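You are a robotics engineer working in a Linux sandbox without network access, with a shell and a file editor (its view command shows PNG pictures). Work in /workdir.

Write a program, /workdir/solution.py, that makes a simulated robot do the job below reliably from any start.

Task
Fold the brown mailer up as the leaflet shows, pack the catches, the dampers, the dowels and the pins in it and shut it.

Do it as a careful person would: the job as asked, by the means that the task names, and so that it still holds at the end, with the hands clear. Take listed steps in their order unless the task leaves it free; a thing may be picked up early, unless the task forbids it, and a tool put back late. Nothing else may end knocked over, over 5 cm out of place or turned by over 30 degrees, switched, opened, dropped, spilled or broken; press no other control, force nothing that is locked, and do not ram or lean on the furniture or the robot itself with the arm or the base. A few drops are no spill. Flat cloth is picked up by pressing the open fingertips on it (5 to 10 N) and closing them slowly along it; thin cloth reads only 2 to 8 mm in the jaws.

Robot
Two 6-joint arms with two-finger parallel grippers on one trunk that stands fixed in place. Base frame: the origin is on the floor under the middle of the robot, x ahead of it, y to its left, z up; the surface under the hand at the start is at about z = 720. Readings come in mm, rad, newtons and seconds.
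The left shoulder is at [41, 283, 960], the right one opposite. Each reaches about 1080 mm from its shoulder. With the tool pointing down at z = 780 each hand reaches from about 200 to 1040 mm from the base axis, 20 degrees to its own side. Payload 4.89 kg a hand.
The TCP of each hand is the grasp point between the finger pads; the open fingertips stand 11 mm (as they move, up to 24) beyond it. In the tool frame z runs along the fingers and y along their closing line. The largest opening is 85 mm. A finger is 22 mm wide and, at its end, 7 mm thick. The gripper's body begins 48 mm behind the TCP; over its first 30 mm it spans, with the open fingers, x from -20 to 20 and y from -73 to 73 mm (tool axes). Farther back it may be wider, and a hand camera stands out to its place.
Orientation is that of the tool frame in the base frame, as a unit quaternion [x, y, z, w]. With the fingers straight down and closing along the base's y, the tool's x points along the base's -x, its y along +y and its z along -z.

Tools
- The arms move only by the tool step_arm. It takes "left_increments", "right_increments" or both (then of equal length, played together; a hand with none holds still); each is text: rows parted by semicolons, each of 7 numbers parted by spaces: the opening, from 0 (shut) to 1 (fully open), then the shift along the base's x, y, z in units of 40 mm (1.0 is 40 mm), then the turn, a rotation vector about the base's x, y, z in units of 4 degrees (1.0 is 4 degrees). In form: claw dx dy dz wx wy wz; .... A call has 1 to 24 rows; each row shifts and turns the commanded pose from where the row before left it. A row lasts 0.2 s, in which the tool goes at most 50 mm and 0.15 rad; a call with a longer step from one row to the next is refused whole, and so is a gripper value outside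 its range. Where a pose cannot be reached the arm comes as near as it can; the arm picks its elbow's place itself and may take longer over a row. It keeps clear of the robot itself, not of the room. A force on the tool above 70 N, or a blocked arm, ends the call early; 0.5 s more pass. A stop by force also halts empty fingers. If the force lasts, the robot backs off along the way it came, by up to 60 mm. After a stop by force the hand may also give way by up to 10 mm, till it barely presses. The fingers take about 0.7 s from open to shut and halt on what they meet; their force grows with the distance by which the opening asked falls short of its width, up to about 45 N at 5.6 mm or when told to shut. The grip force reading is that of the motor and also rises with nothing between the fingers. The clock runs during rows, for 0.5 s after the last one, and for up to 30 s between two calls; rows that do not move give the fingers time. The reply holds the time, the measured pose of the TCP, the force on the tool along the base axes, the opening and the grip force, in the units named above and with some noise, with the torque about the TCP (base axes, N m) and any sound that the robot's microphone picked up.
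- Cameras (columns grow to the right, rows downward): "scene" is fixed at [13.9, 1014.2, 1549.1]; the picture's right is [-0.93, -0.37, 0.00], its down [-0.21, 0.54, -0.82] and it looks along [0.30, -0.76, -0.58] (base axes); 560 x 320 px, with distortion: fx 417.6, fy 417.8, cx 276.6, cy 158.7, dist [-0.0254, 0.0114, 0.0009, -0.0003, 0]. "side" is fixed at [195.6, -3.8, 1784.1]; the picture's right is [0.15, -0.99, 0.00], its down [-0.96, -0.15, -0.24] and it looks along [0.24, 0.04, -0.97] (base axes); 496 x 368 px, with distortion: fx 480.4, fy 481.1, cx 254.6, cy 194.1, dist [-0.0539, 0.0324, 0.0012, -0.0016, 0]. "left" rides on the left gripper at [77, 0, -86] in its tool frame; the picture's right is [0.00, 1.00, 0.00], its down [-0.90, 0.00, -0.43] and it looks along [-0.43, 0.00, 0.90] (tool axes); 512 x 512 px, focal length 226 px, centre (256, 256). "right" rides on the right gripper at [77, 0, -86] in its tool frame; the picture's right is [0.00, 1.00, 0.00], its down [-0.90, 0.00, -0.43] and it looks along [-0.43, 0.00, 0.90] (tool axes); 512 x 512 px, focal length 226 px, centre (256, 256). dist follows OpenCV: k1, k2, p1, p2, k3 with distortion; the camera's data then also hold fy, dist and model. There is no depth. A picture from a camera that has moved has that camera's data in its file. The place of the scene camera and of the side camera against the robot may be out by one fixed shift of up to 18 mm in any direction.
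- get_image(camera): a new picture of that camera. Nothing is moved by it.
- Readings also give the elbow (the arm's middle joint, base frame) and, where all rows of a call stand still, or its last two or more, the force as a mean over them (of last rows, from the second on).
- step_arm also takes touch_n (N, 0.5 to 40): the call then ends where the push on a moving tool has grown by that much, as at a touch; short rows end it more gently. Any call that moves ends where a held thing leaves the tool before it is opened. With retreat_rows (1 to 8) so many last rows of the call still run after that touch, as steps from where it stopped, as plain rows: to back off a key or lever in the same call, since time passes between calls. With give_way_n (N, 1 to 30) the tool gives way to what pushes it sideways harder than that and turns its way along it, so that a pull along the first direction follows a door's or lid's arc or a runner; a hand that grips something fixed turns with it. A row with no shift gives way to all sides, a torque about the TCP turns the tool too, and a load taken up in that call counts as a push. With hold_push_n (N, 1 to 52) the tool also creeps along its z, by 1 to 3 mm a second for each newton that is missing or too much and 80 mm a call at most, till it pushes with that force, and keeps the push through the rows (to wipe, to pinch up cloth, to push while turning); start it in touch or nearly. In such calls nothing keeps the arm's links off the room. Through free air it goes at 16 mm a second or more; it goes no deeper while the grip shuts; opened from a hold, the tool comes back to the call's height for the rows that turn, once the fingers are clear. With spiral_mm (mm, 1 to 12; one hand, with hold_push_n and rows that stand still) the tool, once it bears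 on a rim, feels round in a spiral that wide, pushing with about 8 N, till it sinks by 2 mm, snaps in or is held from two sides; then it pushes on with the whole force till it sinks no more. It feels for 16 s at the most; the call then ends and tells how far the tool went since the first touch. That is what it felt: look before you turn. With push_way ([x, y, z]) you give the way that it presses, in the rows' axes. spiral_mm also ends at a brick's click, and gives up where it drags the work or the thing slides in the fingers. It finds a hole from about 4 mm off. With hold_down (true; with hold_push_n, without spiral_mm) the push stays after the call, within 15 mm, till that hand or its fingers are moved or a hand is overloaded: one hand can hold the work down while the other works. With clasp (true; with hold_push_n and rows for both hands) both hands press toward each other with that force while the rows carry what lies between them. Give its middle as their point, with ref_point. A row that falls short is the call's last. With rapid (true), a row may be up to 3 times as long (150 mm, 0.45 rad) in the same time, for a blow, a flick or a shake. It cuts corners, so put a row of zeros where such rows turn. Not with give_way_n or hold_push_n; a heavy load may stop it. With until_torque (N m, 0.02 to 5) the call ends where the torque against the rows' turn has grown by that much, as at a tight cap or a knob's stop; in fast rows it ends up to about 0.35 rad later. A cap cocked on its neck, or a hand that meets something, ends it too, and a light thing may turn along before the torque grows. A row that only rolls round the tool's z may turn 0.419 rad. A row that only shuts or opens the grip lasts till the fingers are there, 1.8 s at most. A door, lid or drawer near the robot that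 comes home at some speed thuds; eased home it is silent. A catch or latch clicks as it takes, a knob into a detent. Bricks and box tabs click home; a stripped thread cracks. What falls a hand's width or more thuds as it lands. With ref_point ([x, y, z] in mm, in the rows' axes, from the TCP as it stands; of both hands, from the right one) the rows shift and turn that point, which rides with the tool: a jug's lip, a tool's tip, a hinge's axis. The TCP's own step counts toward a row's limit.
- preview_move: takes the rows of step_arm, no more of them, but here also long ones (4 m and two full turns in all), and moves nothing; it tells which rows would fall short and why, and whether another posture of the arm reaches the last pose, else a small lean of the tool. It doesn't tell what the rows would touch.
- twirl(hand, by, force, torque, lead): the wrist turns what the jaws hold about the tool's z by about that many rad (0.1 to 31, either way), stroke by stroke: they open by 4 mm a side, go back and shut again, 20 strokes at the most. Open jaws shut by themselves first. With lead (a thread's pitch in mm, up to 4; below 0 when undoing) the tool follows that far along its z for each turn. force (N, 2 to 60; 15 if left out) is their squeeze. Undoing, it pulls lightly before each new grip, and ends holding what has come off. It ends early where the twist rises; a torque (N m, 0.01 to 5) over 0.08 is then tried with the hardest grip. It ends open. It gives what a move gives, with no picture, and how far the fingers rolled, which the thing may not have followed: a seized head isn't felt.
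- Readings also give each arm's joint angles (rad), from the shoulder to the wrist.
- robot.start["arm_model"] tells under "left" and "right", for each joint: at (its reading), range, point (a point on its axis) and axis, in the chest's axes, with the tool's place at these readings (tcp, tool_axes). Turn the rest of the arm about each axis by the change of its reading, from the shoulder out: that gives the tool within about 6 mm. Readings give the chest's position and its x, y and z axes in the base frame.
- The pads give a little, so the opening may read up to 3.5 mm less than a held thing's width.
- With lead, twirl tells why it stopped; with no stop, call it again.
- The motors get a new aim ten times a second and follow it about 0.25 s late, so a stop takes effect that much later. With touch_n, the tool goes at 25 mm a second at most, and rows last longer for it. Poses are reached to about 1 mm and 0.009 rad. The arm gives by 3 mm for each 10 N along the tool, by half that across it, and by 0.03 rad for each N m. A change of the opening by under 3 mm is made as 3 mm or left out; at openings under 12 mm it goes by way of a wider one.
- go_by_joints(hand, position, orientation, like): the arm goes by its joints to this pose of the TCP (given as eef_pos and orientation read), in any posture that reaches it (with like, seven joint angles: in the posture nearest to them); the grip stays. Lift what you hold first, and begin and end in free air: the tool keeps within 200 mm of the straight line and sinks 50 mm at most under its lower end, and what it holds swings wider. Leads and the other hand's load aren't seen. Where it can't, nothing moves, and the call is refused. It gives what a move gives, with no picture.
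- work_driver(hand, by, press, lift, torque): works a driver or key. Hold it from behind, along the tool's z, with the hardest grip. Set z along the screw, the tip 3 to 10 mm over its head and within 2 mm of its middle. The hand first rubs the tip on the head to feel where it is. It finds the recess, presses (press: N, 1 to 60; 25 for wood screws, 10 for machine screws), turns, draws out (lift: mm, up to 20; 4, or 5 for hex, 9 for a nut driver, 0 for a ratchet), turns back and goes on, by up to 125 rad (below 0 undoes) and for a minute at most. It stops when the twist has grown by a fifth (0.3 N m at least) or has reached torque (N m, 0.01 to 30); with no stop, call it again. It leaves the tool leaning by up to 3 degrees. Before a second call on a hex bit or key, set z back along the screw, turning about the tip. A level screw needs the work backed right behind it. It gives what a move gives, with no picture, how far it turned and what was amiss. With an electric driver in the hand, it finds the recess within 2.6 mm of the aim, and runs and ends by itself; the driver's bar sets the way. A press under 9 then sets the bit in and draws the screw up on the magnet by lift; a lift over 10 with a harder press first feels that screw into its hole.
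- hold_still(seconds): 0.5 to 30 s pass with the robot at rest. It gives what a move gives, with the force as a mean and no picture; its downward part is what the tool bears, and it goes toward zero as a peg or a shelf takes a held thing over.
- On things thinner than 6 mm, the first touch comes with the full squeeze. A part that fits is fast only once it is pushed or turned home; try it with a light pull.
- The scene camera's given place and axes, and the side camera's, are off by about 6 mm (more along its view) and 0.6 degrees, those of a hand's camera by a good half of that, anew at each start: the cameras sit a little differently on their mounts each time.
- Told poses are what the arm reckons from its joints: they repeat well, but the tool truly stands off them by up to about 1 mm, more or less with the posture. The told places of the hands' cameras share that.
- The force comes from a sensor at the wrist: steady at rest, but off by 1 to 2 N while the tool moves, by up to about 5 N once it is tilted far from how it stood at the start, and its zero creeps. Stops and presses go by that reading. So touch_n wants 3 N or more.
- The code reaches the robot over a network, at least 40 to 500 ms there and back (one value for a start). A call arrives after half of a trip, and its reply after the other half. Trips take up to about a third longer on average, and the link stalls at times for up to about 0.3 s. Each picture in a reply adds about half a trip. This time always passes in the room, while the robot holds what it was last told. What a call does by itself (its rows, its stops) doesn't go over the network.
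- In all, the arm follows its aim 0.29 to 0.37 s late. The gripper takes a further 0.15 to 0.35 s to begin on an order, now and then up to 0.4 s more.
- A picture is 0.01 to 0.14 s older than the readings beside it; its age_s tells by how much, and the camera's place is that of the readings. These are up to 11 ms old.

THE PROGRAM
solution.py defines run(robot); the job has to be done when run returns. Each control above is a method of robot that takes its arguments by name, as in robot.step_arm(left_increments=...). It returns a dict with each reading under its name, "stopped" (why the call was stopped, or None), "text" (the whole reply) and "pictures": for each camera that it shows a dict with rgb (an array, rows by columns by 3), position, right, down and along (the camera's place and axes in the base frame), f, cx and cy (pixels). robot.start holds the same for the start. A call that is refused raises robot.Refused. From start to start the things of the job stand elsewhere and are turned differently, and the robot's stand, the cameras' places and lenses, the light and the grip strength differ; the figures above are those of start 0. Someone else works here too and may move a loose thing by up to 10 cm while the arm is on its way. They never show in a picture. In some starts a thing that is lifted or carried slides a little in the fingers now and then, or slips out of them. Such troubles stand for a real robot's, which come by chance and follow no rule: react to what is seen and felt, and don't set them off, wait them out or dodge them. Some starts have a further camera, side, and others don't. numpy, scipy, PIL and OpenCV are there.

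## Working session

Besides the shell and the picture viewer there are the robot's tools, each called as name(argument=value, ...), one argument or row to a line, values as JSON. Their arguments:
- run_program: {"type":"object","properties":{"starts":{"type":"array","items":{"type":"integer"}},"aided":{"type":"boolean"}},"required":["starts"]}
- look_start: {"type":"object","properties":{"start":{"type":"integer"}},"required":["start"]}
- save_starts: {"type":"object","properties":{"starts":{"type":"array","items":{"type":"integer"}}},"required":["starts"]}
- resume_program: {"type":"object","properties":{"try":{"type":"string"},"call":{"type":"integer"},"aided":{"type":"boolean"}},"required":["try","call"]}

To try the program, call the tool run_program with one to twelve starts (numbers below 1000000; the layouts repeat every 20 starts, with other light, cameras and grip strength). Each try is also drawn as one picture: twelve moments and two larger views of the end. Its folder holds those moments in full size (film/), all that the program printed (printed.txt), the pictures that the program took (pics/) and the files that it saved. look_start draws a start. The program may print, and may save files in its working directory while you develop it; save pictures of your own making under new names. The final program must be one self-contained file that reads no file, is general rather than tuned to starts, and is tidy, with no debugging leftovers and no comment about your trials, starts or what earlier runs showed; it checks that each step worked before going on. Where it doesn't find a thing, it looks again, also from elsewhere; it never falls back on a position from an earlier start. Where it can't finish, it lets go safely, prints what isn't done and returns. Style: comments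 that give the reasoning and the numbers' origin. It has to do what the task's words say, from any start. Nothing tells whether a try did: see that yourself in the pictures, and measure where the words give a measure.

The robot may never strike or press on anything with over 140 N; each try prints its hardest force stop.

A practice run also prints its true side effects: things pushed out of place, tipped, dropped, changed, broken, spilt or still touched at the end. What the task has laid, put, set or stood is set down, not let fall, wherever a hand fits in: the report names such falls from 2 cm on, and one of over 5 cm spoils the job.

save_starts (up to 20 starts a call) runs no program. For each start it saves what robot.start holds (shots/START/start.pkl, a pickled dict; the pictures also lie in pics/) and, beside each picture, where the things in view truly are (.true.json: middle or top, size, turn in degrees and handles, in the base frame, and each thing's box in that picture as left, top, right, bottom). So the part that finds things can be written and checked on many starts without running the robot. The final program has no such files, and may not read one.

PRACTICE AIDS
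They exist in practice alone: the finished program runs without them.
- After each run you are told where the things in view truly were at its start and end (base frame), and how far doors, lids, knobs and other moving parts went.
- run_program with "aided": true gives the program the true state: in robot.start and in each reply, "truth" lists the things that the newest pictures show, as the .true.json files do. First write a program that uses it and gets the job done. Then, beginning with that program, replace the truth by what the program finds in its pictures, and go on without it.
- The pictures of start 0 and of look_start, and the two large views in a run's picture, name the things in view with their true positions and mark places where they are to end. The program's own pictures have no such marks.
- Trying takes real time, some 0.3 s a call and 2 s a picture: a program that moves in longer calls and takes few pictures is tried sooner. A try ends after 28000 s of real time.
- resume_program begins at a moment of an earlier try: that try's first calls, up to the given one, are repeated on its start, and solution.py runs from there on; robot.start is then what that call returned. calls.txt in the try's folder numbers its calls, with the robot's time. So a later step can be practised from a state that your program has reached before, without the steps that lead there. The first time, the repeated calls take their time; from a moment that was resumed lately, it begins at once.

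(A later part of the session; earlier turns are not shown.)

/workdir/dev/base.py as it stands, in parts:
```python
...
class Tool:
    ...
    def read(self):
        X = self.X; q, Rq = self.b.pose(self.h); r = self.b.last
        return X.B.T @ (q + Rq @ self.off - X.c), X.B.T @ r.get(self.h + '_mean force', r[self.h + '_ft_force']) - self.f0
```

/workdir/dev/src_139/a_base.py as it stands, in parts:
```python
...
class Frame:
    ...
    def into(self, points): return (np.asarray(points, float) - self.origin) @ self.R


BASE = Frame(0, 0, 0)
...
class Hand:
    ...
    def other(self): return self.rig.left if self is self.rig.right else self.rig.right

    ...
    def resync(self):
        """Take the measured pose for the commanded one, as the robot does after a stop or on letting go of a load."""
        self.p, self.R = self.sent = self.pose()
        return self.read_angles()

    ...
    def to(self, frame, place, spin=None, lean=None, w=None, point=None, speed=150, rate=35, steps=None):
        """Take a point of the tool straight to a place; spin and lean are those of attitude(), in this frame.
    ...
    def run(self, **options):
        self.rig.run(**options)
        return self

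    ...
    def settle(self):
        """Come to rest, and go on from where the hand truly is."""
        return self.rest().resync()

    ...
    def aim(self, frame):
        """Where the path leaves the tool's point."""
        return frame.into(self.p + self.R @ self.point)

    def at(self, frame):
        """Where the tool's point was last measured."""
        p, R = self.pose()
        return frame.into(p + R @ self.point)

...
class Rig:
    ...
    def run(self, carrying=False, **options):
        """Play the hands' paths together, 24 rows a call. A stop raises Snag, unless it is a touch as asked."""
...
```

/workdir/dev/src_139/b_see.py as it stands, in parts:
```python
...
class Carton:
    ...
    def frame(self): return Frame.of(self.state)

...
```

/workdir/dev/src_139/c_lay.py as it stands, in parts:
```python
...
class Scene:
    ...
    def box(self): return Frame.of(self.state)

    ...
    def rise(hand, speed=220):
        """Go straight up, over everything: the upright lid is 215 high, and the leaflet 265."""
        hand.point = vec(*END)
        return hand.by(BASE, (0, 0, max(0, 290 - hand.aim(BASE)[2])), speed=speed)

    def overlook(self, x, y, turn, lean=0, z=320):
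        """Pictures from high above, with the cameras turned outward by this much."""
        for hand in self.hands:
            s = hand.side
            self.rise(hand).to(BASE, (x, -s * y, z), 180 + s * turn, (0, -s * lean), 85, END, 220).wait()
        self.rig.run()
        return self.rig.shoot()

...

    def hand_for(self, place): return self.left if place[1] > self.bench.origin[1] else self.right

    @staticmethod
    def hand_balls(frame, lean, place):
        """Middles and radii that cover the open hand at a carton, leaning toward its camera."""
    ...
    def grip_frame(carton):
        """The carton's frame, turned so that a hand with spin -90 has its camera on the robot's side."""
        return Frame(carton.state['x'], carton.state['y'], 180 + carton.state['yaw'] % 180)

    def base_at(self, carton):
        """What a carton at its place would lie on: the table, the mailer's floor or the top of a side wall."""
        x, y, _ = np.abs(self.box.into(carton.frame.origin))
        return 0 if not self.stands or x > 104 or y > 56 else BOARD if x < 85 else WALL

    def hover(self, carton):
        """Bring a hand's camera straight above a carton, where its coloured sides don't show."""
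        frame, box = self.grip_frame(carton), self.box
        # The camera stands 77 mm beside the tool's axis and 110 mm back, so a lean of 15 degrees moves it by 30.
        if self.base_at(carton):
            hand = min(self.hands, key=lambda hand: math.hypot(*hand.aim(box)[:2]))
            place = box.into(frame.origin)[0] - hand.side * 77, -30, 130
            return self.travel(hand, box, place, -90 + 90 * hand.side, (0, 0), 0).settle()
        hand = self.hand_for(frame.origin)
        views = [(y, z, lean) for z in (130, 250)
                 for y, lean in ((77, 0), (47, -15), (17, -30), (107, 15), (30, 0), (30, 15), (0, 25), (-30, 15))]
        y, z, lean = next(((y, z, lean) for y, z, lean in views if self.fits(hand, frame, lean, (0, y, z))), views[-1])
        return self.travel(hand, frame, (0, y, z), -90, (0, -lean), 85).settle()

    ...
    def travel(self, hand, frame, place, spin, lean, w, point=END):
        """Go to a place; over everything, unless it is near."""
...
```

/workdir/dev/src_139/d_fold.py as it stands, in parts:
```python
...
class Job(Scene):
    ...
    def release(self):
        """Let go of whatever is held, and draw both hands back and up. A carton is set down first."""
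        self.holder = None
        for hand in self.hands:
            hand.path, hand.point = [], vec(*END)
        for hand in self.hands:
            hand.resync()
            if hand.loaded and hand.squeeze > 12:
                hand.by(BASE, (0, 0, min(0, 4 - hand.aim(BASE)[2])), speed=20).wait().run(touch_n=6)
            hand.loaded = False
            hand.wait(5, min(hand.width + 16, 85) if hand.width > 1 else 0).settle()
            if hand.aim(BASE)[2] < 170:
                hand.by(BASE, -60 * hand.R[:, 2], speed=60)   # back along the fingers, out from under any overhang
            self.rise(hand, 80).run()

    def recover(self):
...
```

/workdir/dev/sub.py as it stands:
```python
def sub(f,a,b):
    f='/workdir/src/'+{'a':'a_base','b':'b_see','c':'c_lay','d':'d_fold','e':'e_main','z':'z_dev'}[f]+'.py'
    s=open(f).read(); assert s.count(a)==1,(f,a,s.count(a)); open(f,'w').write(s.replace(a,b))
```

```bash
cd /workdir && python3 - <<'EOF'
exec(open('/workdir/dev/sub.py').read())
sub('c','''    def overlook(self, x, y, turn''','''    def step_aside(self, hand, speed=220):
        """Rise, and wait upright on the hand's own side, out of the other one's way."""
        self.rise(hand, speed).to(BASE, (480, -hand.side * 330, 290), 180, (0, 0), speed=speed).run()

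    def overlook(self, x, y, turn''')
sub('c','''    def hand_for(self, place): return self.left if place[1] > self.bench.origin[1] else self.right
''','''    def hand_for(self, place):
        """Each hand keeps to its own side of the mailer, so that the arms never cross."""
        return self.left if place[1] > (self.box if self.stands else self.bench).origin[1] else self.right
''')
sub('c','''        frame, box = self.grip_frame(carton), self.box
        # The camera stands 77 mm beside the tool's axis and 110 mm back, so a lean of 15 degrees moves it by 30.
        if self.base_at(carton):
            hand = min(self.hands, key=lambda hand: math.hypot(*hand.aim(box)[:2]))
            place = box.into(frame.origin)[0] - hand.side * 77, -30, 130
            return self.travel(hand, box, place, -90 + 90 * hand.side, (0, 0), 0).settle()
        hand = self.hand_for(frame.origin)
''','''        frame, box, hand = self.grip_frame(carton), self.box, self.hand_for(carton.frame.origin)
        # The hand may stand 77 mm past the carton, and needs another 150 to the other hand.
        if hand.side * (hand.other.aim(BASE)[1] - frame.origin[1]) < 227:
            self.step_aside(hand.other)
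        # The camera stands 77 mm beside the tool's axis and 110 mm back, so a lean of 15 degrees moves it by 30.
        if self.base_at(carton):
            place = box.into(frame.origin)[0] - hand.side * 77, -30, 130
            return self.travel(hand, box, place, -90 + 90 * hand.side, (0, 0), 0).settle()
''')
sub('d','''        """Let go of whatever is held, and draw both hands back and up. A carton is set down first."""''','''        """Let go of whatever is held, and draw both hands back, up and apart. A carton is set down first."""''')
sub('d','''        for hand in self.hands:
            hand.resync()
            if hand.loaded and''','''        # The hand that reaches farther across goes first, or the other would rise into its arm.
        for hand in sorted(self.hands, key=lambda hand: -hand.side * hand.at(BASE)[1]):
            hand.resync()
            if hand.loaded and''')
sub('d','''            self.rise(hand, 80).run()
''','''            self.step_aside(hand, 100)
''')
EOF
cat dev/mock.py
```

```text
# offline kinematic check of the whole job: python3 dev/mock.py NSEEDS [layouts...]
import pickle,glob,sys,os,types,collections
os.environ['OMP_NUM_THREADS']=os.environ['OPENBLAS_NUM_THREADS']='1'
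S=''.join(l for f in sorted(glob.glob(os.environ.get('SRC','/workdir/src')+'/[a-e]_*.py')) for l in open(f) if not l.rstrip().endswith('#D'))
exec(S)
np.set_printoptions(suppress=True,precision=1,linewidth=200)
LAY=pickle.load(open('/workdir/dev/layouts.pkl','rb'))
def rod(a,t):
    K=np.array([(0,-a[2],a[1]),(a[2],0,-a[0]),(-a[1],a[0],0)]); return np.eye(3)+math.sin(t)*K+(1-math.cos(t))*K@K
class Arm:
    def __init__(s,m):
        k=[0,1,3,4,5,6]; s.at=np.array(m['at'])[k]; s.q=s.at.copy(); s.rng=np.array(m['range'])[k]
        s.pt=np.array(m['point'])[k]+(0,0,960); s.ax=np.array(m['axis'])[k]; s.ax/=np.linalg.norm(s.ax,axis=1)[:,None]
        s.tcp=np.array(m['tcp'])+(0,0,960); s.R0=Rotation.from_matrix(np.array(m['tool_axes']).T).as_matrix()
    def fk(s,q):
        R=np.eye(3); t=np.zeros(3); P=[];A=[]
        for p,a,d in zip(s.pt,s.ax,q-s.at):
            P.append(R@p+t); A.append(R@a); Q=rod(a,d); t=t+R@(p-Q@p); R=R@Q
        return R@s.tcp+t,R@s.R0,np.array(P),np.array(A)
    def ik(s,p,R):
        q=s.q.copy()
        for i in range(25):
            x,X,P,A=s.fk(q); e=np.r_[p-x,300*cv2.Rodrigues(R@X.T)[0][:,0]]
            if np.abs(e).max()<.3: break
            J=np.vstack([np.cross(A,x-P).T,300*A.T]); q+=np.clip(np.linalg.solve(J.T@J+np.eye(6)*20,J.T@e),-.3,.3)
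        else: return 'no ik',None
        m=np.minimum(q-s.rng[:,0],s.rng[:,1]-q)
        if m.min()<0: return 'joint %d'%(m.argmin()+1),None
        s.q=q; s.P=P; return None,m
def segd(a,b,c,d):
    t=np.linspace(0,1,8)[:,None]; return np.linalg.norm((a+t*(b-a))[:,None]-(c+t*(d-c))[None],axis=2).min()
class Fake:
    class Refused(Exception): pass
    def __init__(s,n):
        st=pickle.load(open('/workdir/shots/%d/start.pkl'%n,'rb')); s.arm={h:Arm(st['arm_model'][h]) for h in('left','right')}
        s.pose={h:(vec(*st[h+'_eef_pos']),Rotation.from_quat(st[h+'_orientation']).as_matrix()) for h in s.arm}; s.w={h:85 for h in s.arm}
        s.start=s.reply(''); s.low={}; s.stage=''; s.job=None; s.rows=0
        for h in s.arm: s.arm[h].ik(*s.pose[h])
    def mark(s,k,v):
        if v<s.low.get(k,(1e9,))[0]: s.low[k]=(round(float(v),1),s.stage)
    def reply(s,text):
        r=dict(text=text,stopped=None)
        for h,(p,R) in s.pose.items(): r.update({h+'_eef_pos':p,h+'_orientation':Rotation.from_matrix(R).as_quat(),h+'_width':s.w[h],h+'_ft_force':(0,0,0),h+'_grasp_force':30})
        return r
    def step_arm(s,**k):
        rows={h:[vec(*map(float,r.split())) for r in k[h+'_increments'].split(';')] for h in s.arm if h+'_increments' in k}
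        for i in range(len(next(iter(rows.values())))):
            s.rows+=1; moved=False
            for h in rows:
                r=rows[h][i]; p,R=s.pose[h]; s.w[h]=r[0]*85
                if not r[1:].any(): continue
                if np.linalg.norm(r[1:4])*40>50 or np.linalg.norm(r[4:])*4>8.59: raise s.Refused('long row %s'%r)
                p=p+40*r[1:4]; R=Rotation.from_rotvec(r[4:]*4,degrees=True).as_matrix()@R; moved=True
                why,m=s.arm[h].ik(p,R); rad=math.dist((p-242*R[:,2])[:2],(60,420 if h=='left' else -420))
                if not why and rad<285: why='body'
                if why: s.why='%s %s at %s'%(h,why,p.round()); return s.reply('out of reach')
                s.pose[h]=p,R; s.mark('roll',math.degrees(m[5])); s.mark('joint',math.degrees(m[:5].min())); s.mark('rad',rad); s.mark('tipx',(p+24*R[:,2])[0])
                if s.job.table and s.rows%2:
                    mid,ra=map(np.array,zip(*balls(sum(hand_rods(s.w[h]),[]),p,R))); lo=mid[:,2]-ra<985
                    if lo.any(): s.mark('leaf',(s.job.table.gap(mid)-ra)[lo].min())
            if moved and s.rows%2:
                (p,R),(q,Q)=s.pose.values(); s.mark('hands',segd(p-130*R[:,2],p-300*R[:,2],q-130*Q[:,2],q-300*Q[:,2]))
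                for (x,X),a in zip(((q,Q),(p,R)),s.arm.values()) if s.stage=='lay' else (): s.mark('arms',min(segd(x-50*X[:,2],x-300*X[:,2],a.P[i],a.P[i+1]) for i in (2,3,4)))
        return s.reply('')
real_need=need
def need(c,why):
    if not c and any(k in str(why) for k in('reach','cannot get','no free','does not come to its')): raise Snag(why)
def fit(shape,state,*a,**k): return state,None
def agreement(t): return 1
def lid_angle(*a): return 90
def ear_angle(*a): return 86
Rig.shoot=lambda s,*h:[__import__("types").SimpleNamespace(card=None)]
class M(Job):
    def survey(s):
        s.overlook(450,220,0); s.overlook(560,190,-90,20,300); s.overlook(640,220,90); s.choose_bench()
    def review(s): s.overlook(max(s.table.front+190,450),250,90)
    def spot(s,c):
        c.base=s.base_at(c); return s.hover(c)
    def recognise(s,shots,state,folded): s.state=dict(state); return True
    def press(s,hand,place,spin,lean,n): hand.to(s.box,vec(*place)+(0,0,20),spin,lean,0,TIP).to(s.box,place).run()
    holds=staticmethod(lambda h,c:True)
    def put_in(s,hand,c):
        Job.put_in(s,hand,c); c.state=Frame(*s.box.out((*c.slot,0))[:2],s.box.yaw).state
def shove(job,rng,which):
    for _ in range(200):
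        d=polar(rng.uniform(30,100),rng.uniform(0,360)); t=rng.uniform(-25,25)
        thing=job.state if which==4 else job.cartons[which].state; old=dict(thing)
        thing.update(x=old['x']+d[0],y=old['y']+d[1],yaw=old['yaw']+t)
        out=[o for o in MAILER.outlines(job.state)]; H=np.vstack(out); P=np.array([c.frame.origin for c in job.cartons if not c.base]); T=job.table
        ok=T.gap(H[H[:,2]<725]).min()>3 and job.box.origin[0]>T.front+60 and (which!=4 or H[:,0].min()>T.front-30)
        if len(P): ok=ok and distances(P[:,:2],out).min()>42 and T.gap(P).min()>42 and P[:,0].min()>T.front+42 and P[:,1].max()<T.left-42 and P[:,1].min()>T.right+42 and min([math.dist(a,b) for i,a in enumerate(P) for b in P[:i]]+[99])>80
        if ok: return (which,d.round(),round(t))
        thing.update(old)
def trial(a):
    n,seed=a; L=LAY[n]; rng=np.random.default_rng(seed*20+n); robot=Fake(n); job=robot.job=M(robot); left,right=job.hands
    T=job.table=object.__new__(Table); T.front,T.left,T.right=L['tab'][:3]; T.leaflet=Frame(*(vec(*L['tab'][3:])+(seed>0)*rng.normal(0,(2,10,1))))
    job.state=Frame(*(vec(*L['m'])+(seed>0)*rng.normal(0,.5,3))).state
    for c,p in zip(job.cartons,L['c']): c.state=Frame(*p).state
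    steps=[('survey',job.survey),('lay',job.lay_out),('back',job.fold_back),('earsL',partial(job.fold_ears,left)),('earsR',partial(job.fold_ears,right)),('raiseR',partial(job.raise_side,right)),('raiseL',partial(job.raise_side,left)),('lockR',partial(job.lock_side,right)),('lockL',partial(job.lock_side,left)),*[('pack'+c.name,partial(job.pack,c)) for c in job.cartons],('lid',job.fold_lid),('shut',job.shut)]
    when=rng.choice([0,0,0,9,13]); which=rng.choice([0,1,2,3,4,4,4]) if when<13 else 4; did=None; snags=[]
    for k,(name,f) in enumerate(steps[:int(os.environ.get('TO',99))]):
        robot.stage=name
        if k==12 and seed%3==2:
            c=Carton('x',50,30,(0,1),None); sg=rng.choice([-1,1]); c.state=Frame(*job.box.out((sg*150,0,0))[:2],0).state; job.make_room(job.hands[int(sg>0)],c)
        if seed and k==when: did=(k,shove(job,rng,which))
        for t in range(5):
            try:
                if t: job.recover()
                f(); break
            except (Snag,Fake.Refused,StopIteration,ValueError,IndexError) as e: snags.append('%s: %r %s'%(name,e,getattr(robot,'why','') if 'reach' in str(e) else ''))
        else: return n,seed,did,False,snags,robot.low,robot.rows
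    return n,seed,did,True,snags,robot.low,robot.rows
if __name__=='__main__':
    import multiprocessing as mp
    seeds=eval(sys.argv[1]); seeds=range(seeds) if isinstance(seeds,int) else seeds
    jobs=[(n,s) for s in seeds for n in (list(map(int,sys.argv[2:])) or range(20))]; bad=0; low={}
    for n,s,did,ok,snags,lo,rows in mp.Pool().imap(trial,jobs):
        bad+=not ok
        if snags: print(n,s,did,'OK' if ok else 'FAIL',len(snags),snags[0][:130],flush=True)
        for k,v in lo.items(): low.setdefault(k,[]).append((*v,n,s))
    print('failed',bad,'of',len(jobs))
    for k,v in low.items(): print(k,sorted(v)[:7])
```

```bash
cd /workdir; ls; wc -l src/*
```

```text
__pycache__
dev
pics
runs
shots
solution.py
src
start0
   272 src/a_base.py
   486 src/b_see.py
   368 src/c_lay.py
   639 src/d_fold.py
    43 src/e_main.py
     3 src/log.sh
    13 src/mk.py
    98 src/z_dev.py
  1922 total
```

```bash
cd /workdir; cat src/a_base.py
```

```text
"""Fold the brown mailer as its leaflet shows, pack the four cartons in it and shut it.

Lengths are in mm, angles in degrees, forces in newtons. Most moves are given in the mailer's frame: its origin is the
middle of the floor panel, on the table; y runs toward the lid, x to the right of that. Everything is found with the
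two hand cameras, which are close to the work. The sizes of the things and of the gripper were measured in pictures.

Folded card springs back: a crease keeps about 0.58 x (largest angle - 11). So each one is bent well past its goal.
Fingers meet hard things at 5 or 6 mm a second, since the arm is 0.3 s late and gives by only 1 mm for 3 N.
"""
import math
import re
from functools import partial

import cv2
import numpy as np
from scipy.spatial.transform import Rotation

RETRIES = 4                   # how often a step that has failed is begun anew
TABLE = 720.0                 # the height of the table top
BOARD = 2.7                   # the thickness of the mailer's board
# Points of the tool frame by which moves are given.
END = (0, 0, 24)              # the end of the shut fingers
BALL = 3.0                    # the radius to which a fingertip is rounded
TIP = (0, 0, 24 - BALL)       # the middle of that rounding
KNOB = (0, 0, 15)             # the middle of the shut fingers, where they reach their full thickness


class Snag(Exception):
    """A move or a check has failed."""


def need(condition, complaint):
    if not condition:
        raise Snag(complaint)


def sin(a): return math.sin(math.radians(a))
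def cos(a): return math.cos(math.radians(a))
def vec(*a): return np.array(a, float)
def polar(r, a): return vec(r * cos(a), r * sin(a))
def wrap(a): return (a + 180) % 360 - 180
def turn_z(a): return np.array([(cos(a), -sin(a), 0), (sin(a), cos(a), 0), (0, 0, 1)])


def attitude(spin, lean_x, lean_y):
    """The axes of a tool that points down with its camera toward azimuth spin, and then leans along x and y."""
    upright = np.column_stack([(cos(spin), sin(spin), 0), (sin(spin), -cos(spin), 0), (0, 0, -1)])
    return Rotation.from_rotvec(np.radians([-lean_y, lean_x, 0])).as_matrix() @ upright


def reach(opening):
    """How far the fingertips stand beyond the TCP. They swing on 57 mm links: 24 mm when shut, 11 mm when open."""
    return math.sqrt(57 ** 2 - (opening / 2 - 6) ** 2) - 32.7


def hand_rods(opening):
    """Rods (one end, other end, radius) in the tool frame that cover the fingers, and those that cover the rest."""
    half, tip = opening / 2, reach(opening)
    fingers = [((0, 0, -62), (0, 0, -70), 24)]
    for s in (-1, 1):
        fingers += [((0, s * (half + 6), tip - 5), (0, s * (half + 6), tip - 38), 14),
                    ((0, s * (half + 14), tip - 46), (0, s * 46, -64), 20),
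                    ((0, s * half, tip - 42), (0, s * 13, -60), 19)]
    return fingers, [((-30, 0, -102), (82, 0, -102), 30), ((0, 0, -130), (0, 0, -300), 56)]


def balls(rods, p, R):
    """The rods as rows of balls (middle, radius), with the tool at p and R."""
    return [(p + R @ middle, r) for a, b, r in rods for middle in np.linspace(a, b, int(2 * math.dist(a, b) / r) + 2)]


class Frame:
    """A place and heading on the table top."""

    def __init__(self, x, y, yaw):
        self.origin, self.yaw, self.R, self.state = vec(x, y, TABLE), yaw, turn_z(yaw), dict(x=x, y=y, yaw=yaw)

    @classmethod
    def of(cls, state): return cls(state['x'], state['y'], state['yaw'])

    def out(self, points): return self.origin + np.asarray(points, float) @ self.R.T
    def into(self, points): return (np.asarray(points, float) - self.origin) @ self.R


BASE = Frame(0, 0, 0)


# ---------------------------------------------------------------- moving the arms

class Hand:
    """Collects a path of commanded poses, one for each row of 0.2 s, till it is run."""

    def __init__(self, rig, name, side):
        self.rig, self.name, self.side = rig, name, side      # side: the sign of the mailer's x on which it works
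        self.path, self.angles, self.w, self.point = [], vec(180, 0, 0), self.width, vec(*END)
        self.zero, self.loaded = np.zeros(3), False           # the force sensor's zero; whether it holds a carton
        self.grey, self.mount = None, np.zeros(6)             # the table's colour in its camera; that camera's error
        self.resync()

    @property
    def width(self): return self.rig.last[self.name + '_width']

    @property
    def squeeze(self): return self.rig.last[self.name + '_grasp_force']

    @property
    def other(self): return self.rig.left if self is self.rig.right else self.rig.right

    def pose(self):
        last = self.rig.last
        return vec(*last[self.name + '_eef_pos']), Rotation.from_quat(last[self.name + '_orientation']).as_matrix()

    def resync(self):
        """Take the measured pose for the commanded one, as the robot does after a stop or on letting go of a load."""
        self.p, self.R = self.sent = self.pose()
        return self.read_angles()

    def read_angles(self):
        """Work out spin and lean from the commanded attitude."""
        axis = np.cross([0, 0, 1], -self.R[:, 2])
        axis *= math.atan2(np.linalg.norm(axis), -self.R[2, 2]) / max(np.linalg.norm(axis), 1e-9)
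        x = Rotation.from_rotvec(-axis).apply(self.R[:, 0])
        spin = self.angles[0] + wrap(math.degrees(math.atan2(x[1], x[0])) - self.angles[0])
        self.angles = vec(spin, math.degrees(axis[1]), -math.degrees(axis[0]))
        return self

    def step(self, p, R, w):
        self.p, self.R = p, R
        self.path.append((p, R, w))

    def to(self, frame, place, spin=None, lean=None, w=None, point=None, speed=150, rate=35, steps=None):
        """Take a point of the tool straight to a place; spin and lean are those of attitude(), in this frame.

        The opening w changes at once, or along the way if the number of steps is given."""
        w_before, start, goal = self.w, self.angles, self.angles.copy()
        if w is not None:
            self.w = w
        if point is not None:
            self.point = vec(*point)
        if spin is not None:
            goal[0] = (spin + frame.yaw) % 360                # the wrist's range has its middle at 180
        if lean is not None:
            goal[1:] = frame.R[:2, :2] @ lean
        a, b = self.p + self.R @ self.point, frame.out(place)
        turn = abs(goal[0] - start[0]) + np.linalg.norm(goal[1:] - start[1:])
        n = steps or max(1, math.ceil(max(np.linalg.norm(b - a) / speed, turn / rate) / .2 - 1e-6))
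        for k in range(1, n + 1):
            R = attitude(*(start + (goal - start) * k / n))
            opening = w_before + (self.w - w_before) * k / n if steps else self.w
            self.step(a + (b - a) * k / n - R @ self.point, R, opening)
        self.angles = goal
        return self

    def by(self, frame, shift, **how): return self.to(frame, self.aim(frame) + shift, **how)

    def swing(self, frame, pivot, turn, rate=20):
        """Turn the whole hand about a pivot by a rotation vector."""
        pivot, turn, p, R = frame.out(pivot), frame.R @ turn, self.p, self.R
        n = math.ceil(np.linalg.norm(turn) / (.2 * rate))
        for k in range(1, n + 1):
            part = Rotation.from_rotvec(turn * k / n, degrees=True).as_matrix()
            self.step(pivot + part @ (p - pivot), part @ R, self.w)
        return self.read_angles()

    def wait(self, rows=2, w=None):
        if w is not None:
            self.w = w
        self.path += [(self.p, self.R, self.w)] * rows
        return self

    def run(self, **options):
        self.rig.run(**options)
        return self

    def rest(self):
        """Run the path and two more rows, in which the arm catches up."""
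        return self.wait().run()

    def settle(self):
        """Come to rest, and go on from where the hand truly is."""
        return self.rest().resync()

    def hold_down(self, newtons):
        """Have the robot keep up a downward push. A mere commanded depth is given up if the other hand is stopped."""
        return self.wait(3).run(hold_push_n=round(newtons + self.zero[2], 1), hold_down=True, push_way=[0, 0, -1])

    def rows(self, poses):
        """The text for step_arm, in its units of 40 mm and 4 degrees. A row makes up for the last one's rounding."""
        text = []
        for p, R, w in poses:
            shift = np.round((p - self.sent[0]) / 40, 3)
            twist = np.round(Rotation.from_matrix(R @ self.sent[1].T).as_rotvec(degrees=True) / 4, 3)
            turn = Rotation.from_rotvec(twist * 4, degrees=True).as_matrix()
            self.sent = self.sent[0] + shift * 40, turn @ self.sent[1]
            text.append(' '.join('%.3f' % v for v in (min(w / 85, 1), *shift, *twist)))
        return '; '.join(text)

    def aim(self, frame):
        """Where the path leaves the tool's point."""
        return frame.into(self.p + self.R @ self.point)

    def at(self, frame):
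        """Where the tool's point was last measured."""
        p, R = self.pose()
        return frame.into(p + R @ self.point)

    def raw_force(self):
        last = self.rig.last
        return vec(*last.get(self.name + '_mean force', last[self.name + '_ft_force']))

    def tare(self):
        """The sensor's zero creeps and shifts with the tool's tilt, so it is taken just before each touch."""
        self.zero = self.raw_force()
        return self

    def force(self, frame): return (self.raw_force() - self.zero) @ frame.R

    def can_reach(self, place, R):
        """Can the shut fingers' end be at this place and attitude? The lengths are those of the arm's model.

        The wrist has to keep 285 mm from the arm's base, the two long links span 817, and the last joint rolls the
        tool 175 degrees either way from the arm's own heading. All three get a margin."""
        wrist = place - 266 * R[:, 2] - (60, -420 * self.side, 960)
        radius = math.hypot(*wrist[:2])
        if radius < 305 or place[0] < 235:
            return False
        # The links move in an upright plane, 134 mm beside the wrist; a last link of 100 mm is square to the tool.
        heading = math.degrees(math.atan2(wrist[1], wrist[0]) - self.side * math.asin(134 / radius))
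        ahead = vec(*polar(1, heading), 0)
        lean = math.degrees(math.atan2(-R[:, 2] @ ahead, -R[2, 2]))
        roll = math.degrees(math.atan2(-R[1, 0], -R[0, 0])) - heading
        return np.linalg.norm((wrist @ ahead, wrist[2]) - polar(100, -lean)) < 795 and abs(roll) < 163


class Rig:
    """The robot with its two hands, its last reply and the number of clicks heard."""

    def __init__(self, robot):
        self.robot, self.last, self.clicks = robot, robot.start, 0
        self.hands = self.left, self.right = Hand(self, 'left', -1), Hand(self, 'right', 1)

    def run(self, carrying=False, **options):
        """Play the hands' paths together, 24 rows a call. A stop raises Snag, unless it is a touch as asked."""
        hands = [hand for hand in self.hands if hand.path]
        n = max((len(hand.path) for hand in hands), default=0)
        paths = {hand: hand.wait(n - len(hand.path)).path for hand in hands}
        for hand in hands:
            hand.path = []
        done = 0
        while done < n:
            for hand in hands: margin(hand, paths[hand][done:done + 24])  #D
            rows = {hand.name + '_increments': hand.rows(paths[hand][done:done + 24]) for hand in hands}
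            self.last = self.robot.step_arm(**rows, **options)
            note(self.last)  #D
            why, text = self.last['stopped'], self.last['text']
            self.clicks += sum(line.count('click') for line in text.splitlines() if line.startswith('heard'))
            if why and 'left the tool' in why and not carrying:
                # Card that slides off a finger counts as a thing lost; the rest of the path still holds.
                done += int(re.search(r'in row (\d+)', text).group(1)) - 1
                for hand in hands:
                    hand.sent = hand.pose()
            elif why or 'out of reach' in text:
                for hand in hands:
                    hand.resync()
                need(why and 'touch_n' in options, why or 'a pose was out of reach')
                return
            else:
                done += 24

    def shoot(self, *hands):
        return [Shot(hand, self.robot.get_image(camera=hand.name)['pictures'][hand.name])
                for hand in hands or self.hands]
```

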